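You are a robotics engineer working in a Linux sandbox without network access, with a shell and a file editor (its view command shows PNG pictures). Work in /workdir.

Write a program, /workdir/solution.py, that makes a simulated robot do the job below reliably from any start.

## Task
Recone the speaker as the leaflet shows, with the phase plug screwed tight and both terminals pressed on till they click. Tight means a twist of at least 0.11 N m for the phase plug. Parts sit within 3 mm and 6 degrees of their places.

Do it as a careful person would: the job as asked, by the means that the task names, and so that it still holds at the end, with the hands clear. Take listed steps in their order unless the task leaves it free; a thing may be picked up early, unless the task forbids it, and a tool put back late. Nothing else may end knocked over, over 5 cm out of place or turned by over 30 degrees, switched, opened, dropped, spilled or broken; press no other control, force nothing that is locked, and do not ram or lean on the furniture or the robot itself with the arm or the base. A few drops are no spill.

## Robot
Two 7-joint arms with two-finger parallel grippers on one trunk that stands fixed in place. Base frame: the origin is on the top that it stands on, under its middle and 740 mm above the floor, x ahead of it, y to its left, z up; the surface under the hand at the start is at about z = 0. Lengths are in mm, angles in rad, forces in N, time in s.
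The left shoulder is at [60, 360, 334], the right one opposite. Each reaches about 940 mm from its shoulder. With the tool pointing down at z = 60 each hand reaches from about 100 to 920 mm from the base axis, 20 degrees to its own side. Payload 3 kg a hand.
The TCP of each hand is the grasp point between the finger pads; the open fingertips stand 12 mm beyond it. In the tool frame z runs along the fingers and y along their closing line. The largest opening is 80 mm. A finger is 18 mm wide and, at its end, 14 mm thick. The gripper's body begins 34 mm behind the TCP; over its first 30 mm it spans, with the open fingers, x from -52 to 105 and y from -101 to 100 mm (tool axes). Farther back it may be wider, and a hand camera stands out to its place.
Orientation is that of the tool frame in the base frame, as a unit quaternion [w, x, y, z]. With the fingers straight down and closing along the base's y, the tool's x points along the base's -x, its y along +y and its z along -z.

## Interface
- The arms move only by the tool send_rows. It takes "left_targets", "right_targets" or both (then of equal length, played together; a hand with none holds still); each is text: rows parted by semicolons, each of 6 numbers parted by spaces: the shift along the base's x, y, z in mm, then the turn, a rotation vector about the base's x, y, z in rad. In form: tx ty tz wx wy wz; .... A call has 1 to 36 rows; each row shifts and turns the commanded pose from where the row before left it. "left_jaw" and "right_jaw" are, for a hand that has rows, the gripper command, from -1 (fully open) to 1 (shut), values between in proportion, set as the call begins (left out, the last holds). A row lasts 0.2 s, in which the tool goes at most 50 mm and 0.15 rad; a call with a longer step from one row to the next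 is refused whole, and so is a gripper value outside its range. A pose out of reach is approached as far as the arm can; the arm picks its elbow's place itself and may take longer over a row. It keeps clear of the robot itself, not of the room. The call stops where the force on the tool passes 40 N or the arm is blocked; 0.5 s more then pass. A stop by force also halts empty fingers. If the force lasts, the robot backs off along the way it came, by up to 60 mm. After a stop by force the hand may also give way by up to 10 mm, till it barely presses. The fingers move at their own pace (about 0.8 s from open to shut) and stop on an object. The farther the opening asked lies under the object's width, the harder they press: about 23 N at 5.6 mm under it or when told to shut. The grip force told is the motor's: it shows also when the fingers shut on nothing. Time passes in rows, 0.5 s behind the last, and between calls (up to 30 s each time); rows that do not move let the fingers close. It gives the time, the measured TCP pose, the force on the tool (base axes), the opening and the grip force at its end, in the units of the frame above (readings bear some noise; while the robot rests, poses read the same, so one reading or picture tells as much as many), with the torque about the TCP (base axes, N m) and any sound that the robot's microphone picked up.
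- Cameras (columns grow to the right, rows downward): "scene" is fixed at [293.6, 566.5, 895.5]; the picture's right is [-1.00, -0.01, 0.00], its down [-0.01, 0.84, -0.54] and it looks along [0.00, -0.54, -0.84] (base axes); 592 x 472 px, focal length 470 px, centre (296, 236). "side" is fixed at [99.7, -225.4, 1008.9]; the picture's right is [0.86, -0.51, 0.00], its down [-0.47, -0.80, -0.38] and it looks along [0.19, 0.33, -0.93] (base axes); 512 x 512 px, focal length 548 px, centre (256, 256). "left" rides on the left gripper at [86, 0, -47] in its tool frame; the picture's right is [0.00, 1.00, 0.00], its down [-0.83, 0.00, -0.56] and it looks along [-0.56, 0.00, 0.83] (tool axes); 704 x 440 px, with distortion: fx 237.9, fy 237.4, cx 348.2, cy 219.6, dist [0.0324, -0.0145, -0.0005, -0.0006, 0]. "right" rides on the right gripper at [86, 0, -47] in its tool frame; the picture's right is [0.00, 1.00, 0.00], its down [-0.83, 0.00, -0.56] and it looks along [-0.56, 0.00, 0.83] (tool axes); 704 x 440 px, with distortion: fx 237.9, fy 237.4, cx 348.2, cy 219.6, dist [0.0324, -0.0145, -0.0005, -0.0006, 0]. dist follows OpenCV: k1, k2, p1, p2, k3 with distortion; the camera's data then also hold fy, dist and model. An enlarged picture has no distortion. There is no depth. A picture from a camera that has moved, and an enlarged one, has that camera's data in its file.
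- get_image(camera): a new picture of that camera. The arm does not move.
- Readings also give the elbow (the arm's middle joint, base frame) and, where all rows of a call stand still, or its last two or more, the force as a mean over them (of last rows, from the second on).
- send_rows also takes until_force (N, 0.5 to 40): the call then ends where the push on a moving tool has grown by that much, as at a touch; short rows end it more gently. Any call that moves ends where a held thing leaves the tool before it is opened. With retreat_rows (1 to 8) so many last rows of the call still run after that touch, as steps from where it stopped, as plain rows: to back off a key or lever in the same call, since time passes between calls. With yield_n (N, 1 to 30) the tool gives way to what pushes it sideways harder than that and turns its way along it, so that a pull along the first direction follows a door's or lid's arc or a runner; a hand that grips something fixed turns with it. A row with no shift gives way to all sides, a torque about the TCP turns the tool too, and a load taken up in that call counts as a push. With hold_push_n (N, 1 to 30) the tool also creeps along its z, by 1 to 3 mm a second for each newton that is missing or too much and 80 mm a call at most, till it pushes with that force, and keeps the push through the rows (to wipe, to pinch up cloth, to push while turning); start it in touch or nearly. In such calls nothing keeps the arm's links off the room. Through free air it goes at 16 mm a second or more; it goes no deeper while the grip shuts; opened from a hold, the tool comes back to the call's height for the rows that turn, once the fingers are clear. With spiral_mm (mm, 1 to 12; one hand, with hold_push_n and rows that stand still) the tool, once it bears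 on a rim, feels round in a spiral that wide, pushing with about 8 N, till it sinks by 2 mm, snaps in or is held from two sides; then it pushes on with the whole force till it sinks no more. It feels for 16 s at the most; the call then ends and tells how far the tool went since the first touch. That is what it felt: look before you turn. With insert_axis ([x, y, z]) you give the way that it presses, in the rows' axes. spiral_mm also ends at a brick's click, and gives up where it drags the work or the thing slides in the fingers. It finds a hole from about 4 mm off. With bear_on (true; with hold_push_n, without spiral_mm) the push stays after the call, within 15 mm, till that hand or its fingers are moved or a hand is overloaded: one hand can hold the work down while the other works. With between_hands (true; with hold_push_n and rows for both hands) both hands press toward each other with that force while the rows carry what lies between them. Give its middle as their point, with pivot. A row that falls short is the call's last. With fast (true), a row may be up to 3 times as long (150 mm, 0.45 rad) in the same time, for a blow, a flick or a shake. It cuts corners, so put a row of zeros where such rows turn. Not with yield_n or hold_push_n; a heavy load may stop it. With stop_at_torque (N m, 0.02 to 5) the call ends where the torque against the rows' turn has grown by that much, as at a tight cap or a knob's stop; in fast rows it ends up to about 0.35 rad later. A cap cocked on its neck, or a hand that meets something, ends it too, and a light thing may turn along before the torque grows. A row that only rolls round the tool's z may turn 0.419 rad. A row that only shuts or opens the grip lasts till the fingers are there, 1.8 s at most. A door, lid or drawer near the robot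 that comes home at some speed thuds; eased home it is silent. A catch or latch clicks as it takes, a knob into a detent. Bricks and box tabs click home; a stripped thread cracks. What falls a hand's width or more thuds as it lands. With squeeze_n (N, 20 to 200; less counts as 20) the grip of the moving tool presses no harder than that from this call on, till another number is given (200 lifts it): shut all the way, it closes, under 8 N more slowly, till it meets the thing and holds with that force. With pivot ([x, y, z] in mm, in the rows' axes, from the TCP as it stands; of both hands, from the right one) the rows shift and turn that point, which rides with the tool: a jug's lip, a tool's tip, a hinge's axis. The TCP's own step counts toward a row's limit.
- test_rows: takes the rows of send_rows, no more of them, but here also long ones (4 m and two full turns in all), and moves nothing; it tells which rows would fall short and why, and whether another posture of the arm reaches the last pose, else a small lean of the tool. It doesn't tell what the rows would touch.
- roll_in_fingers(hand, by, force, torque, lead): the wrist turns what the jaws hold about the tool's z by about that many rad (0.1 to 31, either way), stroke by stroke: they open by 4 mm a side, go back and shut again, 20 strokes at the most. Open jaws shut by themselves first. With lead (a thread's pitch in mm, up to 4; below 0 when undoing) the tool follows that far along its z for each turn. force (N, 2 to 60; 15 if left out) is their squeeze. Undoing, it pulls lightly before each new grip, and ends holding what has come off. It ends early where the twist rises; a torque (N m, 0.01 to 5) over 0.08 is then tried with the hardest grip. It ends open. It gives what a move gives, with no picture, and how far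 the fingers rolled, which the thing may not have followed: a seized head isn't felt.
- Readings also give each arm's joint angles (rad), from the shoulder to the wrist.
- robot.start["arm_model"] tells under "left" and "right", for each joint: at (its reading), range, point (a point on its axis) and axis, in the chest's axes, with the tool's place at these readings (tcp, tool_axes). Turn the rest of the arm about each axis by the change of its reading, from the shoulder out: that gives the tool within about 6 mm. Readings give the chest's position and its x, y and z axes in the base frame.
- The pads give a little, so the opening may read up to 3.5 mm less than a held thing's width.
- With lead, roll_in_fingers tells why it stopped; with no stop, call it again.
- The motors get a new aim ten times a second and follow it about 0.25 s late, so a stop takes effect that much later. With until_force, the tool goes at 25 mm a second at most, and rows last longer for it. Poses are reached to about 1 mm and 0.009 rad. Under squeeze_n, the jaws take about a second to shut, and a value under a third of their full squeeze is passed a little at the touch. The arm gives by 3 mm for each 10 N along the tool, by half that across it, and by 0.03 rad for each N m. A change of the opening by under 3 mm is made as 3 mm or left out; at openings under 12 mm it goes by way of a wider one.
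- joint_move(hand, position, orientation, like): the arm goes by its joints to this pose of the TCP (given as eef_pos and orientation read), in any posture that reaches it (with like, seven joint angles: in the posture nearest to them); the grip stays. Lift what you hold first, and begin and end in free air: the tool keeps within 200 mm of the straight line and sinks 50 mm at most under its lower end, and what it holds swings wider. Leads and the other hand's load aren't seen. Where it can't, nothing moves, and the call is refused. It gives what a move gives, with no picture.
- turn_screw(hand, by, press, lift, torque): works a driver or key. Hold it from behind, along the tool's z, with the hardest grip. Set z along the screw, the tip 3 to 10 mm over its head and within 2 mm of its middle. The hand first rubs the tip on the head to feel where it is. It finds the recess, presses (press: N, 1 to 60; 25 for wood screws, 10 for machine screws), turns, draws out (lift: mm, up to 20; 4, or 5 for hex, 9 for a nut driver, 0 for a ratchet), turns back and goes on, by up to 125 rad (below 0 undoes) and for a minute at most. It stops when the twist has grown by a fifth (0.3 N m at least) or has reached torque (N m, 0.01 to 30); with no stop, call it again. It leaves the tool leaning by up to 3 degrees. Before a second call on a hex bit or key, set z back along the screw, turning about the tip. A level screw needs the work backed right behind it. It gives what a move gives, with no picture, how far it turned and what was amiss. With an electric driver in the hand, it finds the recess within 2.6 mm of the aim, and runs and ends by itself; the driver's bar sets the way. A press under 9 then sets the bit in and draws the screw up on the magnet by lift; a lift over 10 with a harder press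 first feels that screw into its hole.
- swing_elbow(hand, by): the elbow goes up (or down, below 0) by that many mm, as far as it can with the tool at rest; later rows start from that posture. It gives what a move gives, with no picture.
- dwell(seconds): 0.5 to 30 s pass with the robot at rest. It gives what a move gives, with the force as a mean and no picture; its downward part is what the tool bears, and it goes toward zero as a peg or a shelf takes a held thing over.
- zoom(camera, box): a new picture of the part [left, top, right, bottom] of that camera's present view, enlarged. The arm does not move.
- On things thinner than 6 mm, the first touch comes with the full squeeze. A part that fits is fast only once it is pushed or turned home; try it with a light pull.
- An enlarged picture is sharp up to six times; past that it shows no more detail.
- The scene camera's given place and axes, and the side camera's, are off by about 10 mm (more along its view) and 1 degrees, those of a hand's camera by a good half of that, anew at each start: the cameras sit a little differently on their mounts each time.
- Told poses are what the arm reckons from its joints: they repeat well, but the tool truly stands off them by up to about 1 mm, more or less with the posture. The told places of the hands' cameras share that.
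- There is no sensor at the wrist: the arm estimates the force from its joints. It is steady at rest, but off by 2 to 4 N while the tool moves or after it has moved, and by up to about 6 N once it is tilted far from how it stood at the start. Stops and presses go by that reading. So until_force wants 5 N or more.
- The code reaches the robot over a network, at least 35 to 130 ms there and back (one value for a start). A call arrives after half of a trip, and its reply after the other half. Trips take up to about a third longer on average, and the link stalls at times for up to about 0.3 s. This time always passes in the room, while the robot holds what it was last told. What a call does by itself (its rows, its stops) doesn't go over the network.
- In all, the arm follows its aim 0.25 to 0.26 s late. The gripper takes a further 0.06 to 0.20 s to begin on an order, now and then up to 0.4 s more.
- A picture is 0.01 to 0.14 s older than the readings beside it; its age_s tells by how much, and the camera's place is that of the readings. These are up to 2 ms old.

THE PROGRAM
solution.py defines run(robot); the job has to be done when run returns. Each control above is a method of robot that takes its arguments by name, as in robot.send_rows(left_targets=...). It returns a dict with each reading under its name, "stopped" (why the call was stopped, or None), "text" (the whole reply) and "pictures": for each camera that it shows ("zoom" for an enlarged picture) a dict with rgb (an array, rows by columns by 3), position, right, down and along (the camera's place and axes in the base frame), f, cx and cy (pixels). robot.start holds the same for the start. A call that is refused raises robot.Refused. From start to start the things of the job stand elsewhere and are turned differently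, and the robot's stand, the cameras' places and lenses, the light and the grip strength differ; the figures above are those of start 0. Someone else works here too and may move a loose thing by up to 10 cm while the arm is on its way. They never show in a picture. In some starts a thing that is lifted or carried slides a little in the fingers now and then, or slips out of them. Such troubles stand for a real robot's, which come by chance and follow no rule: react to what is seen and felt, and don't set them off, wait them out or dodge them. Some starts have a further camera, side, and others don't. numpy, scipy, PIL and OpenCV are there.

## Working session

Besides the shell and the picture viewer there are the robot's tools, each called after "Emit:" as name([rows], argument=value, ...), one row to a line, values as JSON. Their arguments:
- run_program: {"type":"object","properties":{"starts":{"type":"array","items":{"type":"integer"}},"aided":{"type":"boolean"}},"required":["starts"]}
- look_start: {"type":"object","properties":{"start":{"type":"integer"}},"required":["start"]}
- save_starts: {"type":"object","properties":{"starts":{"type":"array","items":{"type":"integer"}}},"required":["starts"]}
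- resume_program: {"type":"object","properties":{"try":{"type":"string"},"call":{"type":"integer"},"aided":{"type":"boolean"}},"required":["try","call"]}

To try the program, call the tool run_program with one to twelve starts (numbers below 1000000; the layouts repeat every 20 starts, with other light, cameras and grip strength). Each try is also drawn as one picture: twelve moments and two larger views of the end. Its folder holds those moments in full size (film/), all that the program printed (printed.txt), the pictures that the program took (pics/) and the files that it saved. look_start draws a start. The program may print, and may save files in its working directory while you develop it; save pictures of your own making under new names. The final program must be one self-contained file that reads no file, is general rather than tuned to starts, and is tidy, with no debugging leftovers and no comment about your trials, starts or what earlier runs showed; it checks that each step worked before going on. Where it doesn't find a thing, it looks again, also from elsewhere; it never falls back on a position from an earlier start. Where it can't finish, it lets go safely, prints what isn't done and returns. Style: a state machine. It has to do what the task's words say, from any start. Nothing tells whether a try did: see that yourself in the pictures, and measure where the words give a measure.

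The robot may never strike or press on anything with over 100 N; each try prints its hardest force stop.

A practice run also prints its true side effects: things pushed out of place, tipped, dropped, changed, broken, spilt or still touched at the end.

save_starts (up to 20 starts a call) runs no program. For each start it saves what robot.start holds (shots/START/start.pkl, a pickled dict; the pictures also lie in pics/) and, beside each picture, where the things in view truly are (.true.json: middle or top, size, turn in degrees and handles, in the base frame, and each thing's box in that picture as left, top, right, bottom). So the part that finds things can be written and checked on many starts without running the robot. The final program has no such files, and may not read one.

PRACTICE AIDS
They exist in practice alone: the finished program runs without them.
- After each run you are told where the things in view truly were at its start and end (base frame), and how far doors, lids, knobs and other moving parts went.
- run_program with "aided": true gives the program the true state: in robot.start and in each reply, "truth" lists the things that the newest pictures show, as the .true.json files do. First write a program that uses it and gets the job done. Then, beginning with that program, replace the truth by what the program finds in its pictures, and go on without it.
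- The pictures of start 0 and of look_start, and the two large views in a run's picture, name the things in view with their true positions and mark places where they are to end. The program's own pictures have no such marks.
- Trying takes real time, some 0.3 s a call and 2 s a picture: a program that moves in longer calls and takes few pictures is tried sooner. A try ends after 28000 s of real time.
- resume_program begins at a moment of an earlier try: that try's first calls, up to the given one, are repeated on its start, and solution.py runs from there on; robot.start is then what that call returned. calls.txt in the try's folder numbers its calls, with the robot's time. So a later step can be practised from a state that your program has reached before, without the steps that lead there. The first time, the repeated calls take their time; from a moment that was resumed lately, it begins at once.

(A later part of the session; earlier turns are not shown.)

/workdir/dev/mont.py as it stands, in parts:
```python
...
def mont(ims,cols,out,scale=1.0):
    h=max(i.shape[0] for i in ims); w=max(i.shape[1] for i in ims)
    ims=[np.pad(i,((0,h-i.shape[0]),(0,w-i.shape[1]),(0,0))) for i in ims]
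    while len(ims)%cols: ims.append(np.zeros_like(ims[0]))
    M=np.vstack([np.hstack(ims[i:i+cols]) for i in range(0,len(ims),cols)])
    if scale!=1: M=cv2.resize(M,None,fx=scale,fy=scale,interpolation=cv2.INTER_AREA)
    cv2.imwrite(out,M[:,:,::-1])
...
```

```bash
cd /workdir && ls -la . dev runs v 2>/dev/null | head -100 && cat dev/xlib.py && cat dev/vis0.py && cat dev/kin.py && cat dev/mont.py && cat dev/last.sh
```

```text
.:
total 36
drwxr-xr-x  8 agent agent 4096 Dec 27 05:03 .
drwxr-xr-x 22 root  root  4096 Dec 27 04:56 ..
drwxr-xr-x  2 agent agent 4096 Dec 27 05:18 dev
drwxr-xr-x  2 agent agent 4096 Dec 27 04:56 pics
drwxr-xr-x 17 agent agent 4096 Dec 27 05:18 runs
drwxr-xr-x 22 agent agent 4096 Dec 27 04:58 shots
-rw-r--r--  1 agent agent 3789 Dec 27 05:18 solution.py
drwxr-xr-x  3 agent agent 4096 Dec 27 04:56 start0
drwxr-xr-x  2 agent agent 4096 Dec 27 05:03 v

dev:
total 56
drwxr-xr-x 2 agent agent 4096 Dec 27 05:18 .
drwxr-xr-x 8 agent agent 4096 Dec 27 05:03 ..
-rw-r--r-- 1 agent agent  529 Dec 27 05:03 e1.py
-rw-r--r-- 1 agent agent 1925 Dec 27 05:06 e2.py
-rw-r--r-- 1 agent agent  969 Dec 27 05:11 e3.py
-rw-r--r-- 1 agent agent  903 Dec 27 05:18 e4.py
-rw-r--r-- 1 agent agent 2253 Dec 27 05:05 g1.py
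-rw-r--r-- 1 agent agent 2243 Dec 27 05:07 g2.py
-rw-r--r-- 1 agent agent 1866 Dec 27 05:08 g3.py
-rw-r--r-- 1 agent agent 1965 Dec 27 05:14 kin.py
-rwxr-xr-x 1 agent agent   45 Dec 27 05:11 last.sh
-rw-r--r-- 1 agent agent  672 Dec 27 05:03 mont.py
-rw-r--r-- 1 agent agent 3641 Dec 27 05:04 vis0.py
-rw-r--r-- 1 agent agent 2886 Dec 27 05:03 xlib.py

runs:
total 68
drwxr-xr-x 17 agent agent 4096 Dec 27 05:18 .
drwxr-xr-x  8 agent agent 4096 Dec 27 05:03 ..
drwxr-xr-x  4 agent agent 4096 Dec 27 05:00 002_start1
drwxr-xr-x  4 agent agent 4096 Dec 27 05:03 003_start1
drwxr-xr-x  4 agent agent 4096 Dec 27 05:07 004_start1
drwxr-xr-x  4 agent agent 4096 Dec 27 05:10 005_start1
drwxr-xr-x  4 agent agent 4096 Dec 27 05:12 006_start1
drwxr-xr-x  4 agent agent 4096 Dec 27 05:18 007_start100
drwxr-xr-x  4 agent agent 4096 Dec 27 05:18 007_start103
drwxr-xr-x  4 agent agent 4096 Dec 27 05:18 007_start105
drwxr-xr-x  4 agent agent 4096 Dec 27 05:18 007_start109
drwxr-xr-x  4 agent agent 4096 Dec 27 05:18 007_start111
drwxr-xr-x  4 agent agent 4096 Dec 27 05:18 007_start113
drwxr-xr-x  4 agent agent 4096 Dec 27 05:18 007_start114
drwxr-xr-x  4 agent agent 4096 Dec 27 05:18 007_start115
drwxr-xr-x  4 agent agent 4096 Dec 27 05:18 007_start116
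drwxr-xr-x  4 agent agent 4096 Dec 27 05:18 007_start119

v:
total 17696
drwxr-xr-x 2 agent agent    4096 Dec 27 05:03 .
drwxr-xr-x 8 agent agent    4096 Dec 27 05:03 ..
-rw-r--r-- 1 agent agent 2890130 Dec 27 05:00 leaf.png
-rw-r--r-- 1 agent agent 1679845 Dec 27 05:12 m.png
-rw-r--r-- 1 agent agent 2773363 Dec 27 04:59 m0.png
-rw-r--r-- 1 agent agent 2835991 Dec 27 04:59 m1.png
-rw-r--r-- 1 agent agent 2846413 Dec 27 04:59 m2.png
-rw-r--r-- 1 agent agent 2812333 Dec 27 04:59 m3.png
-rw-r--r-- 1 agent agent 2257136 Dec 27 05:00 parts.png
import numpy as np, cv2, pickle, math
from scipy.spatial.transform import Rotation as Rot
np.set_printoptions(precision=2, suppress=True, linewidth=200)
def quatR(q): return Rot.from_quat([q[1],q[2],q[3],q[0]]).as_matrix()
def Rz(a): return Rot.from_rotvec([0,0,a]).as_matrix()
def Ry(a): return Rot.from_rotvec([0,a,0]).as_matrix()
def down(yaw,tilt=0.):
    # tilt>0: camera high (tool leans so that it points away from the camera side)
    return Rz(yaw)@Ry(tilt)@np.diag([-1.,1,-1])
CAMP=np.array([86,0,-47.]); 
class X:
    def __init__(s,robot):
        s.robot=robot; s.r=robot.start; s.log=[]
    def pose(s,h): return np.array(s.r[h+'_eef_pos'],float), quatR(s.r[h+'_orientation'])
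    def call(s,name,**k):
        r=getattr(s.robot,name)(**k)
        if 'left_eef_pos' in r: s.r=r
        extra=[l for l in r['text'].split('\n') if not l.startswith(('t:','left_','right_','chest','left joints','right joints'))]
        if extra and name not in('zoom','get_image'): print('   !',name,extra, r.get('stopped'))
        return r
    def move(s,h,p,R=None,step=30,rstep=.12,jaw=None,**k):
        p0,R0=s.pose(h)
        R=R0 if R is None else R
        d=np.array(p,float)-p0; w=Rot.from_matrix(R@R0.T).as_rotvec()
        n=max(1,int(math.ceil(max(np.linalg.norm(d)/step,np.linalg.norm(w)/rstep))))
        row=' '.join('%.4f'%x for x in np.r_[d,w]/n)
        while n>0:
            m=min(n,36); n-=m
            a={h+'_targets':';'.join([row]*m)}
            if jaw is not None: a[h+'_jaw']=1-jaw/40.
            r=s.call('send_rows',**a,**k)
            if r['stopped']: break
        p1,R1=s.pose(h)
        print('move',h,np.array(p,float),'err',p1-p,Rot.from_matrix(R1@R.T).as_rotvec()*1000,'F',r[h+'_force'],'op',r[h+'_opening'],r[h+'_grasp_force'],'t',r['t'])
        return r
    def campix(s,h,P):
        p,R=s.pose(h)
        d=R.T@(np.array(P,float)-p)-CAMP
        z=d@[-.562,0,.827]
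        return np.array([348+238*d[1]/z,220+238*(d@[-.827,0,-.562])/z]),z
    def shot(s,h,P,size,tag='',aspect=1.6):
        u,z=s.campix(h,P)
        hh=size/z*238/2; w=hh*aspect
        u=np.clip(u,[w,hh],[704-w,440-hh])
        r=s.call('zoom',camera=h,box=[int(u[0]-w),int(u[1]-hh),int(u[0]+w),int(u[1]+hh)])
        pic=r['pictures']['zoom']
        print('shot',tag,r['text'],pic['rgb'].shape,pic['f'],pic['cx'],pic['cy'])
        s.log.append(dict(tag=tag,hand=h,pose=s.pose(h),pic=pic,opening=s.r[h+'_opening']))
    def full(s,h,tag=''):
        r=s.call('get_image',camera=h)
        s.log.append(dict(tag=tag,hand=h,pose=s.pose(h) if h in('left','right') else None,pic=r['pictures'][h]))
    def save(s): pickle.dump(s.log,open('log.pkl','wb'))
    def viewpose(s,P,yaw,elev,dist):
        # camera axis through P, looking down by elev
        R=down(yaw,elev-math.radians(55.8))
        al=R@np.array([-.562,0,.827])
        return np.array(P,float)-al*dist-R@CAMP,R
import numpy as np, cv2, pickle, math
from scipy.spatial.transform import Rotation as Rot
from scipy.optimize import least_squares
np.set_printoptions(precision=2, suppress=True, linewidth=200)
class View:
    def __init__(s,pic):
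        s.rgb=pic['rgb']; s.p0=np.array(pic['position'],float)
        A=np.array([pic['right'],pic['down'],pic['along']],float)
        U,_,V=np.linalg.svd(A); s.A0=U@V
        s.f=np.array([pic['f'],pic.get('fy',pic['f'])]); s.c=np.array([pic['cx'],pic['cy']])-.5
        s.dist=np.array(pic['dist']) if 'dist' in pic else None
        s.mount(np.zeros(6))
        s.lab=cv2.GaussianBlur(cv2.cvtColor(s.rgb.astype(np.float32)/255,cv2.COLOR_RGB2Lab),(0,0),.8)
    def mount(s,m):
        s.p=s.p0+s.A0.T@m[:3]; s.A=Rot.from_rotvec(m[3:]/100).as_matrix()@s.A0
    def proj(s,P):
        q=(np.asarray(P,float)-s.p)@s.A.T; u=q[...,:2]/q[...,2:]
        if s.dist is not None:
            k1,k2,p1,p2,k3=s.dist; x,y=u[...,0],u[...,1]; r=x*x+y*y; g=1+k1*r+k2*r*r
            u=np.stack([x*g+2*p1*x*y+p2*(r+2*x*x),y*g+p1*(r+2*y*y)+2*p2*x*y],-1)
        return u*s.f+s.c
    def ray(s,u):
        u=(np.asarray(u,float)-s.c)/s.f
        d=np.concatenate([u,np.ones(u.shape[:-1]+(1,))],-1)@s.A
        return d/np.linalg.norm(d,axis=-1,keepdims=True)
    def onz(s,u,z):
        d=s.ray(u); return s.p+d*((z-s.p[2])/d[...,2:])
def tri(vs,us):
    M=np.zeros((3,3));b=np.zeros(3)
    for v,u in zip(vs,us):
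        d=v.ray(u); Q=np.eye(3)-np.outer(d,d); M+=Q; b+=Q@v.p
    return np.linalg.solve(M,b)
def circ(c,r,n=90):
    a=np.arange(n)*2*np.pi/n
    return np.array(c,float)+r*np.c_[np.cos(a),np.sin(a),0*a], np.c_[-np.sin(a),np.cos(a),0*a]
def search(v,P,T,w,mn=1.2):
    u=v.proj(P); t=v.proj(P+.05*T)-u; t/=np.linalg.norm(t,axis=1,keepdims=True)+1e-12
    n=np.c_[t[:,1],-t[:,0]]
    k=np.arange(-w-1,w+1.01,.5)
    S=u[:,None]+n[:,None]*k[None,:,None]
    pr=sum(cv2.remap(v.lab,(S[...,0]+o*t[:,None,0]).astype(np.float32),(S[...,1]+o*t[:,None,1]).astype(np.float32),cv2.INTER_LINEAR,borderMode=cv2.BORDER_REPLICATE) for o in(-1.5,0,1.5))/3
    g=np.linalg.norm(pr[:,2:]-pr[:,:-2],axis=2); k=k[1:-1]
    pk=(g[:,1:-1]>=g[:,2:])&(g[:,1:-1]>g[:,:-2])
    sc=np.where(pk,g[:,1:-1]*np.exp(-.5*(k[1:-1]/w)**2),0)
    i=sc.argmax(1)+1; r=np.arange(len(u))
    a,b,c=g[r,i-1],g[r,i],g[r,i+1]
    off=k[i]+.25*(a-c)/np.minimum(a-2*b+c,-1e-6)
    H,W=v.rgb.shape[:2]
    ok=(sc.max(1)>mn)&(u[:,0]>3)&(u[:,0]<W-4)&(u[:,1]>3)&(u[:,1]<H-4)
    return u+n*off[:,None],n,ok
def fit(views,model,x,sig,wins,mountidx=None,verbose=True):
    x=np.array(x,float); x0=x.copy(); sig=np.array(sig,float)
    def ev(x):
        out=[]
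        for v in views:
            if mountidx is not None: v.mount(x[mountidx:mountidx+6])
            out.append(model(x,v))
        return out
    for w in wins:
        M=ev(x); E=[search(v,P,T,w) for v,(P,T) in zip(views,M)]
        def res(x):
            M=ev(x); return np.concatenate([(((v.proj(P)-e)*n).sum(1))[ok] for v,(P,T),(e,n,ok) in zip(views,M,E)])
        r0=res(x); J=np.stack([(res(x+np.eye(len(x))[i]*1e-3)-r0)/1e-3 for i in range(len(x))],1)
        d=np.zeros(len(x)); c=max(w*.3,.7)
        for it in range(12):
            r=r0+J@d; W=1/(1+(r/c)**2)**2
            d=np.linalg.solve(J.T@(J*W[:,None])+np.diag(1/sig**2),-J.T@(W*r0)-(x-x0)/sig**2)
        x+=d; r=res(x)
    if verbose: print('n',len(r),'inl',(abs(r)<1).mean(),'med',np.median(abs(r)))
    return x
def draw(v,P,col=(0,255,0),im=None):
    im=v.rgb.copy() if im is None else im
    for u in v.proj(P):
        if abs(u).max()<5000: cv2.circle(im,(int(round(u[0])),int(round(u[1]))),0,col,-1)
    return im
import numpy as np, pickle, math
from scipy.spatial.transform import Rotation as Rot
np.set_printoptions(precision=2, suppress=True, linewidth=200)
def down(yaw,tilt=0.): return Rot.from_euler('ZY',[yaw,tilt]).as_matrix()@np.diag([-1.,1,-1])
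class K:
    def __init__(s,st,h):
        m=st['arm_model'][h]; c=np.array(st['chest position'])
        s.q0=np.array(m['at']); s.lim=np.array(m['range']); s.P=np.array(m['point'])+c; s.A=np.array(m['axis']); s.A/=np.linalg.norm(s.A,axis=1)[:,None]
        s.t=np.array(m['tcp'])+c; s.R=np.array(m['tool_axes']).T
    def fk(s,q):
        R=np.eye(3); t=np.zeros(3); Ps=[];As=[]
        Rs=Rot.from_rotvec(s.A*(q-s.q0)[:,None]).as_matrix()
        for i in range(7):
            Ps.append(R@s.P[i]+t); As.append(R@s.A[i])
            t=t+R@(s.P[i]-Rs[i]@s.P[i]); R=R@Rs[i]
        return R@s.t+t,R@s.R,np.array(Ps),np.array(As)
    def ik(s,p,R,q,it=80):
        q=q.copy()
        for i in range(it):
            t,Rr,P,A=s.fk(q); e=np.r_[(p-t)/300,Rot.from_matrix(R@Rr.T).as_rotvec()]
            if abs(e).max()<1e-3: return q
            J=np.vstack([np.cross(A,t-P).T/300,A.T])
            e=e/max(1,abs(e).max()/.3)
            free=np.ones(7)
            for _ in range(3):
                Jf=J*free; d=Jf.T@np.linalg.solve(Jf@Jf.T+1e-3*np.eye(6),e)
                bad=((q+d<s.lim[:,0]+.03)|(q+d>s.lim[:,1]-.03))&(free>0)
                if not bad.any(): break
                free[bad]=0
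            q=np.clip(q+d,s.lim[:,0]+.03,s.lim[:,1]-.03)
        return None
if __name__=='__main__':
    st=pickle.load(open('shots/1/start.pkl','rb'))
    k=K(st,'right'); D=math.radians
    print(k.fk(np.array([0.019, -0.468, 0.037, 2.196, 0.019, 1.414, 0.051]))[:2])
    for z in (15,60,150,250):
      for r in (180,200,220,240,260,280,320,700,760,790):
        p=np.array([60+r*.7071,-360+r*.7071,z]); q=k.ik(p,down(D(45)),np.array([D(45),0.2,0,2.5,0,.5,0]))
        print(z,r,q,None if q is None else k.fk(q)[2][3])
import sys,pickle,cv2,numpy as np
def mont(ims,cols,out,scale=1.0):
    h=max(i.shape[0] for i in ims); w=max(i.shape[1] for i in ims)
    ims=[np.pad(i,((0,h-i.shape[0]),(0,w-i.shape[1]),(0,0))) for i in ims]
    while len(ims)%cols: ims.append(np.zeros_like(ims[0]))
    M=np.vstack([np.hstack(ims[i:i+cols]) for i in range(0,len(ims),cols)])
    if scale!=1: M=cv2.resize(M,None,fx=scale,fy=scale,interpolation=cv2.INTER_AREA)
    cv2.imwrite(out,M[:,:,::-1])
if __name__=='__main__':
    L=pickle.load(open(sys.argv[1],'rb'))
    idx=eval(sys.argv[2])
    mont([L[i]['pic']['rgb'] for i in idx],int(sys.argv[3]),'v/m.png',float(sys.argv[4]) if len(sys.argv)>4 else 1)
#!/bin/bash
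ls -d /workdir/runs/*/ | tail -1
```

View /workdir/start0/pics/000_scene.png

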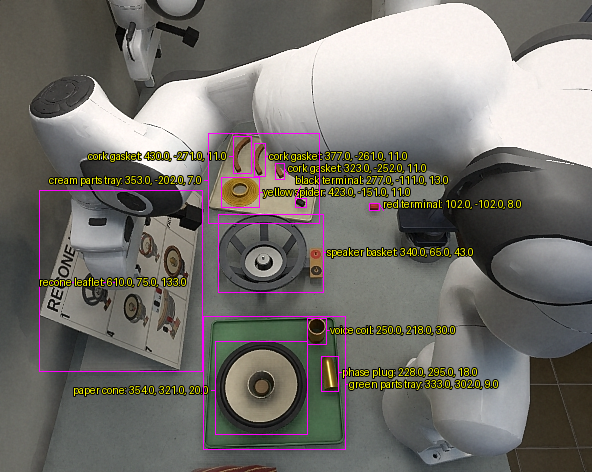

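```bash
cd /workdir && cat dev/e4.py && python3 -c "
import pickle,sys,glob
sys.path.insert(0,'dev')
from mont import mont
ims=[]
for d in sorted(glob.glob('runs/007_*'))[:5]:
    L=pickle.load(open(d+'/log.pkl','rb'))
    ims+= [L[0]['pic']['rgb'],L[1]['pic']['rgb']]
mont(ims,2,'v/m.png',1)
L=pickle.load(open('runs/007_start100/log.pkl','rb'))
print(L[0]['truth'])
"
```

```text
def run(robot):
    x=X(robot); x.move_=x.move; D=math.radians
    import io,contextlib
    with contextlib.redirect_stdout(io.StringIO()):
        x.move('right',[400,-330,300],down(0))
        x.move('left',[340,200,270],down(0,D(30)))
        r=x.call('zoom',camera='left',box=[0,0,704,440]); x.log.append(dict(hand='left',pose=x.pose('left'),pic=r['pictures']['zoom'],truth=robot.start['truth']+r['truth']))
        x.move('left',[400,400,300],down(0))
        x.move('right',[330,-110,270],down(0,D(30)))
        r=x.call('zoom',camera='right',box=[0,0,704,440]); x.log.append(dict(hand='right',pose=x.pose('right'),pic=r['pictures']['zoom'],truth=r['truth']))
        r=x.call('zoom',camera='right',box=[150,0,550,400]); x.log.append(dict(hand='right',pose=x.pose('right'),pic=r['pictures']['zoom'],truth=r['truth']))
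    print([(l['pic']['rgb'].shape,l['pic']['f']) for l in x.log])
    x.save()
[{'name': 'voice coil', 'centre': [250.0, 218.0, 30.0], 'size': [33.0, 33.0, 50.0], 'yaw': -88.0, 'tilt': 0, 'foot_top_z': [5.0, 55.0]}, {'name': 'yellow spider', 'centre': [423.0, -151.0, 11.0], 'size': [92.0, 92.0, 12.0], 'yaw': -100.0, 'tilt': 0, 'foot_top_z': [5.0, 17.0]}, {'name': 'paper cone', 'centre': [354.0, 321.0, 20.0], 'size': [169.0, 169.0, 29.0], 'yaw': -88.0, 'tilt': 0, 'foot_top_z': [5.0, 34.0]}, {'name': 'cork gasket', 'centre': [430.0, -271.0, 11.0], 'size': [119.0, 31.0, 12.0], 'yaw': -100.0, 'tilt': 0, 'foot_top_z': [5.0, 17.0]}, {'name': 'cork gasket', 'centre': [377.0, -261.0, 11.0], 'size': [119.0, 31.0, 12.0], 'yaw': -100.0, 'tilt': 0, 'foot_top_z': [5.0, 17.0]}, {'name': 'cork gasket', 'centre': [323.0, -252.0, 11.0], 'size': [119.0, 31.0, 12.0], 'yaw': -100.0, 'tilt': 0, 'foot_top_z': [5.0, 17.0]}, {'name': 'cork gasket', 'centre': [270.0, -242.0, 11.0], 'size': [119.0, 31.0, 12.0], 'yaw': -100.0, 'tilt': 0, 'foot_top_z': [5.0, 17.0]}, {'name': 'phase plug', 'centre': [228.0, 295.0, 18.0], 'size': [26.0, 26.0, 63.0], 'yaw': -82.0, 'tilt': 90, 'foot_top_z': [5.0, 31.0]}, {'name': 'red terminal', 'centre': [102.0, -102.0, 8.0], 'size': [16.0, 15.0, 20.0], 'yaw': -92.0, 'tilt': 90, 'foot_top_z': [0.0, 15.0]}, {'name': 'black terminal', 'centre': [277.0, -111.0, 13.0], 'size': [16.0, 15.0, 20.0], 'yaw': 54.0, 'tilt': 90, 'foot_top_z': [5.0, 20.0]}, {'name': 'recone leaflet', 'centre': [610.0, 75.0, 133.0], 'size': [420.0, 193.0, 265.0], 'yaw': -90.0, 'tilt': 0, 'foot_top_z': [0.0, 265.0]}, {'name': 'speaker basket', 'centre': [340.0, 65.0, 43.0], 'size': [182.0, 215.0, 86.0], 'yaw': -90.0, 'tilt': 0, 'foot_top_z': [0.0, 86.0]}, {'name': 'green parts tray', 'centre': [333.0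, 302.0, 9.0], 'size': [240.0, 250.0, 17.0], 'yaw': -88.0, 'tilt': 0, 'foot_top_z': [0.0, 17.0]}, {'name': 'cream parts tray', 'centre': [353.0, -202.0, 7.0], 'size': [250.0, 250.0, 13.0], 'yaw': -100.0, 'tilt': 0, 'foot_top_z': [0.0, 13.0]}, {'name': 'voice coil', 'centre': [250.0, 218.0, 30.0], 'size': [33.0, 33.0, 50.0], 'yaw': -88.0, 'tilt': 0, 'foot_top_z': [5.0, 55.0]}, {'name': 'yellow spider', 'centre': [423.0, -151.0, 11.0], 'size': [92.0, 92.0, 12.0], 'yaw': -100.0, 'tilt': 0, 'foot_top_z': [5.0, 17.0]}, {'name': 'paper cone', 'centre': [354.0, 321.0, 20.0], 'size': [169.0, 169.0, 29.0], 'yaw': -88.0, 'tilt': 0, 'foot_top_z': [5.0, 34.0]}, {'name': 'cork gasket', 'centre': [430.0, -271.0, 11.0], 'size': [119.0, 31.0, 12.0], 'yaw': -100.0, 'tilt': 0, 'foot_top_z': [5.0, 17.0]}, {'name': 'cork gasket', 'centre': [377.0, -261.0, 11.0], 'size': [119.0, 31.0, 12.0], 'yaw': -100.0, 'tilt': 0, 'foot_top_z': [5.0, 17.0]}, {'name': 'cork gasket', 'centre': [323.0, -252.0, 11.0], 'size': [119.0, 31.0, 12.0], 'yaw': -100.0, 'tilt': 0, 'foot_top_z': [5.0, 17.0]}, {'name': 'cork gasket', 'centre': [270.0, -242.0, 11.0], 'size': [119.0, 31.0, 12.0], 'yaw': -100.0, 'tilt': 0, 'foot_top_z': [5.0, 17.0]}, {'name': 'phase plug', 'centre': [228.0, 295.0, 18.0], 'size': [26.0, 26.0, 63.0], 'yaw': -82.0, 'tilt': 90, 'foot_top_z': [5.0, 31.0]}, {'name': 'red terminal', 'centre': [102.0, -102.0, 8.0], 'size': [16.0, 15.0, 20.0], 'yaw': -92.0, 'tilt': 90, 'foot_top_z': [0.0, 15.0]}, {'name': 'black terminal', 'centre': [277.0, -111.0, 13.0], 'size': [16.0, 15.0, 20.0], 'yaw': 54.0, 'tilt': 90, 'foot_top_z': [5.0, 20.0]}, {'name': 'speaker basket', 'centre': [340.0, 65.0, 43.0], 'size': [182.0, 215.0, 86.0], 'yaw': -90.0, 'tilt': 0, 'foot_top_z': [0.0, 86.0]}, {'name': 'green parts tray',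 'centre': [333.0, 302.0, 9.0], 'size': [240.0, 250.0, 17.0], 'yaw': -88.0, 'tilt': 0, 'foot_top_z': [0.0, 17.0]}, {'name': 'cream parts tray', 'centre': [353.0, -202.0, 7.0], 'size': [250.0, 250.0, 13.0], 'yaw': -100.0, 'tilt': 0, 'foot_top_z': [0.0, 13.0]}, {'name': 'recone leaflet', 'centre': [610.0, 75.0, 133.0], 'size': [420.0, 193.0, 265.0], 'yaw': -90.0, 'tilt': 0, 'foot_top_z': [0.0, 265.0]}, {'name': 'red grille cloth', 'centre': [436.0, 557.0, 21.0], 'corners': [[325.0, 457.0, 15.0], [468.0, 460.0, 5.0], [525.0, 643.0, 1.0], [378.0, 623.0, 11.0]], 'top_z': 67.0, 'own_corners': [[453.0, 646.0, 1.0], [517.0, 549.0, 1.0], [337.0, 503.0, 1.0], [368.0, 551.0, 37.0]], 'lies_open': 0.23}]
```

View /workdir/v/m.png

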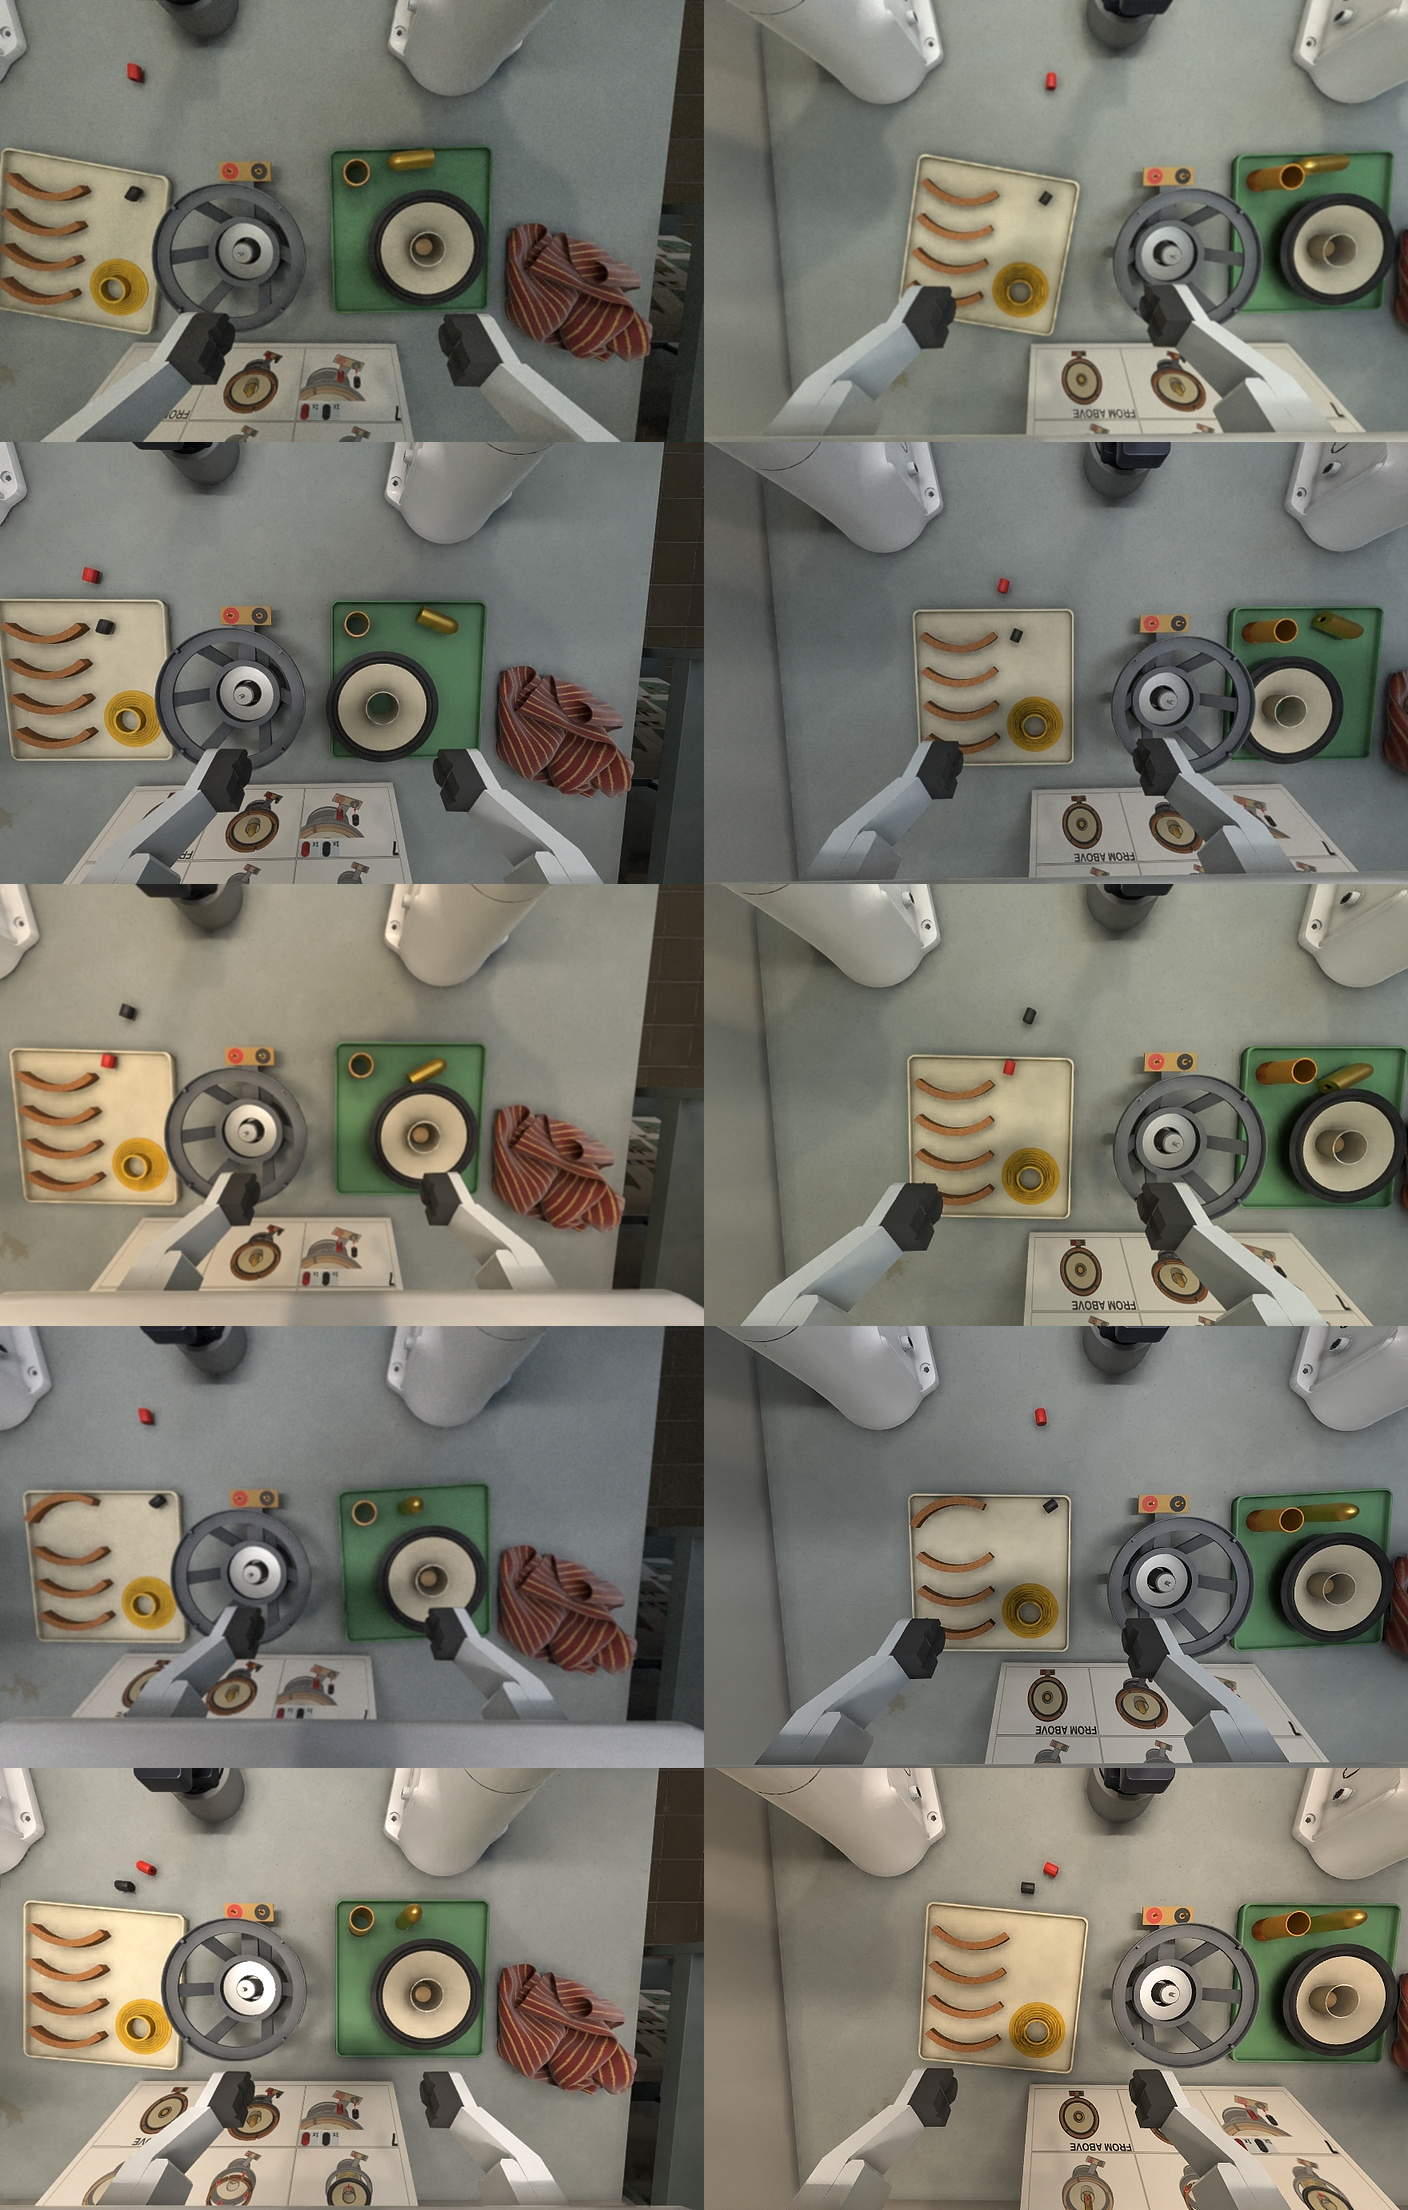

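```bash
cd /workdir && python3 -c "
import json,glob,pickle,numpy as np
from scipy.spatial.transform import Rotation as Rot
np.set_printoptions(precision=2,suppress=True,linewidth=200)
for s in range(20):
    T={}
    for f in sorted(glob.glob(f'shots/{s}/pics/*.true.json')):
        j=json.load(open(f)); j=j if isinstance(j,list) else j.get('things',j)
        for t in j:
            if 'centre' in t and 'yaw' in t: T[(t['name'],tuple(t['centre']))]=t
    o=''
    for n in ['speaker basket','voice coil','yellow spider','paper cone','phase plug','red terminal','black terminal']:
        for k,t in T.items():
            if k[0]==n: o+=' %s(%d,%d,%d|%d,%d)'%(n.split()[-1][:4] if 'term' not in n else n[:3],*t['centre'],t['yaw'],t['tilt'])
    st=pickle.load(open(f'shots/{s}/start.pkl','rb'))
    c=''
    for h in ('left','right'):
        p=st['pictures'][h]; q=st[h+'_orientation']; R=Rot.from_quat([*q[1:],q[0]]).as_matrix()
        c+=' %s %s f%d'%(R.T@(np.array(p['position'])-st[h+'_eef_pos']),R.T@np.array(p['along']),p['f'])
    print(s,o); 
    if s<8: print('     ',c)
"; cat runs/007_start100/calls.txt | head -5; cat dev/e3.py
```

```text
0  bask(340,65,43|-90,0) coil(250,218,30|-88,0) spid(423,-151,11|-100,0) cone(354,321,20|-88,0) plug(228,295,18|-82,90) red(102,-102,8|-92,90) bla(277,-111,13|54,90)
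       [ 85.8  -0.4 -47.1] [-0.56 -0.    0.83] f237 [ 86.4   0.8 -47.5] [-0.56 -0.    0.83] f237
1  bask(340,65,43|-90,0) coil(260,228,30|-90,0) spid(414,-124,11|-90,0) cone(367,328,20|-90,0) plug(246,360,18|75,90) red(241,-145,13|179,90) bla(169,-210,8|104,90)
       [ 85.7   0.  -47.1] [-0.56  0.    0.83] f237 [ 85.4    0.83 -47.4 ] [-0.56  0.    0.83] f237
2  bask(340,65,43|-90,0) coil(260,228,30|-90,0) spid(422,-112,11|-88,0) cone(367,328,20|-90,0) plug(253,298,36|-90,0) red(281,-70,13|-13,90) bla(202,-141,8|-25,90)
       [ 85.7   -0.23 -46.6 ] [-0.56 -0.    0.83] f237 [ 86.6    0.57 -47.57] [-0.56 -0.    0.83] f237
3  bask(340,65,43|-90,0) coil(259,222,30|-90,0) spid(405,-128,11|-90,0) cone(380,262,20|4,0) plug(252,347,18|66,90) red(184,-174,8|-106,90) bla(261,-155,13|-113,90)
       [ 85.5    0.27 -46.8 ] [-0.56 -0.    0.83] f237 [ 86.2   -0.83 -47.3 ] [-0.56 -0.    0.83] f237
4  bask(340,65,43|-90,0) coil(260,228,30|-90,0) spid(407,-120,11|-91,0) cone(367,328,20|-90,0) plug(259,370,18|-49,90) red(125,-106,8|109,90) bla(113,-144,8|13,90)
       [ 85.6  -0.1 -47.1] [-0.56  0.    0.83] f237 [ 86.2   -0.67 -47.6 ] [-0.56  0.    0.83] f237
5  bask(340,65,43|-90,0) coil(260,228,30|-90,0) spid(421,-133,11|-91,0) cone(367,328,20|-90,0) plug(266,335,18|29,90) red(252,-163,13|75,90) bla(175,-133,8|67,90)
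       [ 86.   -0.3 -46.7] [-0.56 -0.    0.83] f237 [ 85.4   0.9 -47.5] [-0.56 -0.    0.83] f237
6  bask(340,65,43|-90,0) coil(260,228,30|-90,0) spid(405,-110,11|-88,0) cone(367,328,20|-90,0) plug(253,298,36|-90,0) red(157,-116,8|-16,90) bla(134,-210,8|-123,90)
       [ 85.8   0.3 -46.5] [-0.56  0.    0.83] f237 [ 84.9  -0.3 -47.2] [-0.56  0.    0.83] f237
7  bask(340,65,43|-90,0) coil(260,228,30|-90,0) spid(429,-126,11|-94,0) cone(367,328,20|-90,0) plug(253,298,36|-90,0) red(132,-152,8|78,90) bla(170,-210,8|-131,90)
       [ 86.2   -0.12 -46.9 ] [-0.56  0.    0.83] f237 [ 86.    1.2 -47.5] [-0.56  0.    0.83] f237
8  bask(340,65,43|-90,0) coil(260,228,30|-90,0) spid(418,-136,11|-97,0) cone(367,328,20|-90,0) plug(239,337,18|-96,90) red(159,-181,8|-75,90) bla(267,-135,13|26,90)
9  bask(340,65,43|-90,0) coil(269,228,30|-87,0) spid(415,-130,11|-90,0) cone(371,333,20|-87,0) plug(259,297,36|-87,0) red(115,-112,8|99,90) bla(247,-97,13|-144,90)
10  bask(340,65,43|-90,0) coil(260,228,30|-90,0) spid(405,-128,11|-90,0) cone(367,328,20|-90,0) plug(253,298,36|-90,0) red(148,-116,8|-63,90) bla(199,-105,8|144,90)
11  bask(290,65,43|-90,0) coil(210,228,30|-90,0) spid(372,-123,11|-95,0) cone(317,328,20|-90,0) plug(203,298,36|-90,0) red(122,-103,8|-26,90) bla(149,-138,8|175,90)
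12  bask(340,65,43|-90,0) coil(260,228,30|-90,0) spid(405,-128,11|-90,0) cone(395,284,20|-166,1) plug(245,319,18|70,90) red(119,-90,8|82,90) bla(171,-153,8|73,90)
13  bask(341,-35,43|-90,0) coil(250,117,30|-90,0) spid(294,-218,11|0,0) cone(357,216,20|-90,0) plug(259,220,18|3,90) red(211,-207,8|-179,90) bla(174,-278,8|-79,90)
14  bask(340,65,43|-90,0) coil(262,219,30|-89,0) spid(422,-132,11|-98,0) cone(367,322,20|-89,0) plug(253,261,18|-50,90) red(162,-113,8|80,90) bla(252,-124,13|-96,90)
15  bask(290,15,43|-90,0) coil(224,172,30|-84,0) spid(369,-169,11|-94,0) cone(321,282,20|-84,0) plug(204,266,18|67,90) red(140,-152,8|106,90) bla(41,-138,8|51,90)
16  coil(208,227,30|-87,0) spid(358,-121,11|-94,0) cone(345,277,20|1,0) plug(197,296,36|-87,0) red(202,-95,13|168,90) bla(126,-115,8|72,90)
17  bask(340,65,43|-90,0) coil(260,228,30|-90,0) spid(418,-113,11|-89,0) cone(367,328,20|-90,0) plug(253,298,36|-90,0) red(170,-112,8|-144,90) bla(196,-167,8|41,90)
18  bask(340,65,43|-90,0) coil(249,223,30|-93,0) spid(416,-124,11|-95,0) cone(362,317,20|-93,0) plug(246,293,36|-93,0) red(127,-92,8|-156,90) bla(157,-187,8|158,90)
19  bask(340,-35,43|-90,0) coil(258,123,30|-86,0) spid(394,-211,11|-91,0) cone(358,231,20|-86,0) plug(246,193,36|-86,0) red(260,-207,13|-36,90) bla(108,-190,8|133,90)
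1 2.2 s send_rows
2 4.0 s send_rows
3 4.0 s zoom
4 6.2 s send_rows
5 8.5 s send_rows
def run(robot):
    x=X(robot); D=math.radians
    x.move('right',[470,-280,300],down(0))
    x.move('left',[450,330,330],down(0))
    x.move('left',[430,130,380],down(D(-90),D(-55)))
    x.full('left','room')
    x.move('left',[430,130,450],down(D(-90),D(-85)))
    x.full('left','room')
    x.move('left',[380,130,300],down(D(-150),D(-35)))
    x.full('left','room')
    x.move('left',[400,330,300],down(0))
    x.move('right',[400,-100,330],down(D(140),D(-45)))
    x.full('right','room')
    x.move('right',[400,-100,200],down(D(0),D(0)))
    rng=np.random.default_rng(0)
    p0,R0=x.pose('right'); c=p0.copy()
    for i in range(40):
        t=p0+rng.uniform(-40,40,3)*(1 if i%4==0 else 0)+rng.uniform(-2,2,3) if i%4==0 else c+rng.uniform(-2,2,3)
        d=t-c; n=4 if i%4==0 else 1
        r=x.call('send_rows',right_targets=';'.join(['%.3f %.3f %.3f 0 0 0'%tuple(d/n)]*n)); c=t
        print(i,np.array(r['right_eef_pos'])-c,r['right_orientation'])
    x.save()
```

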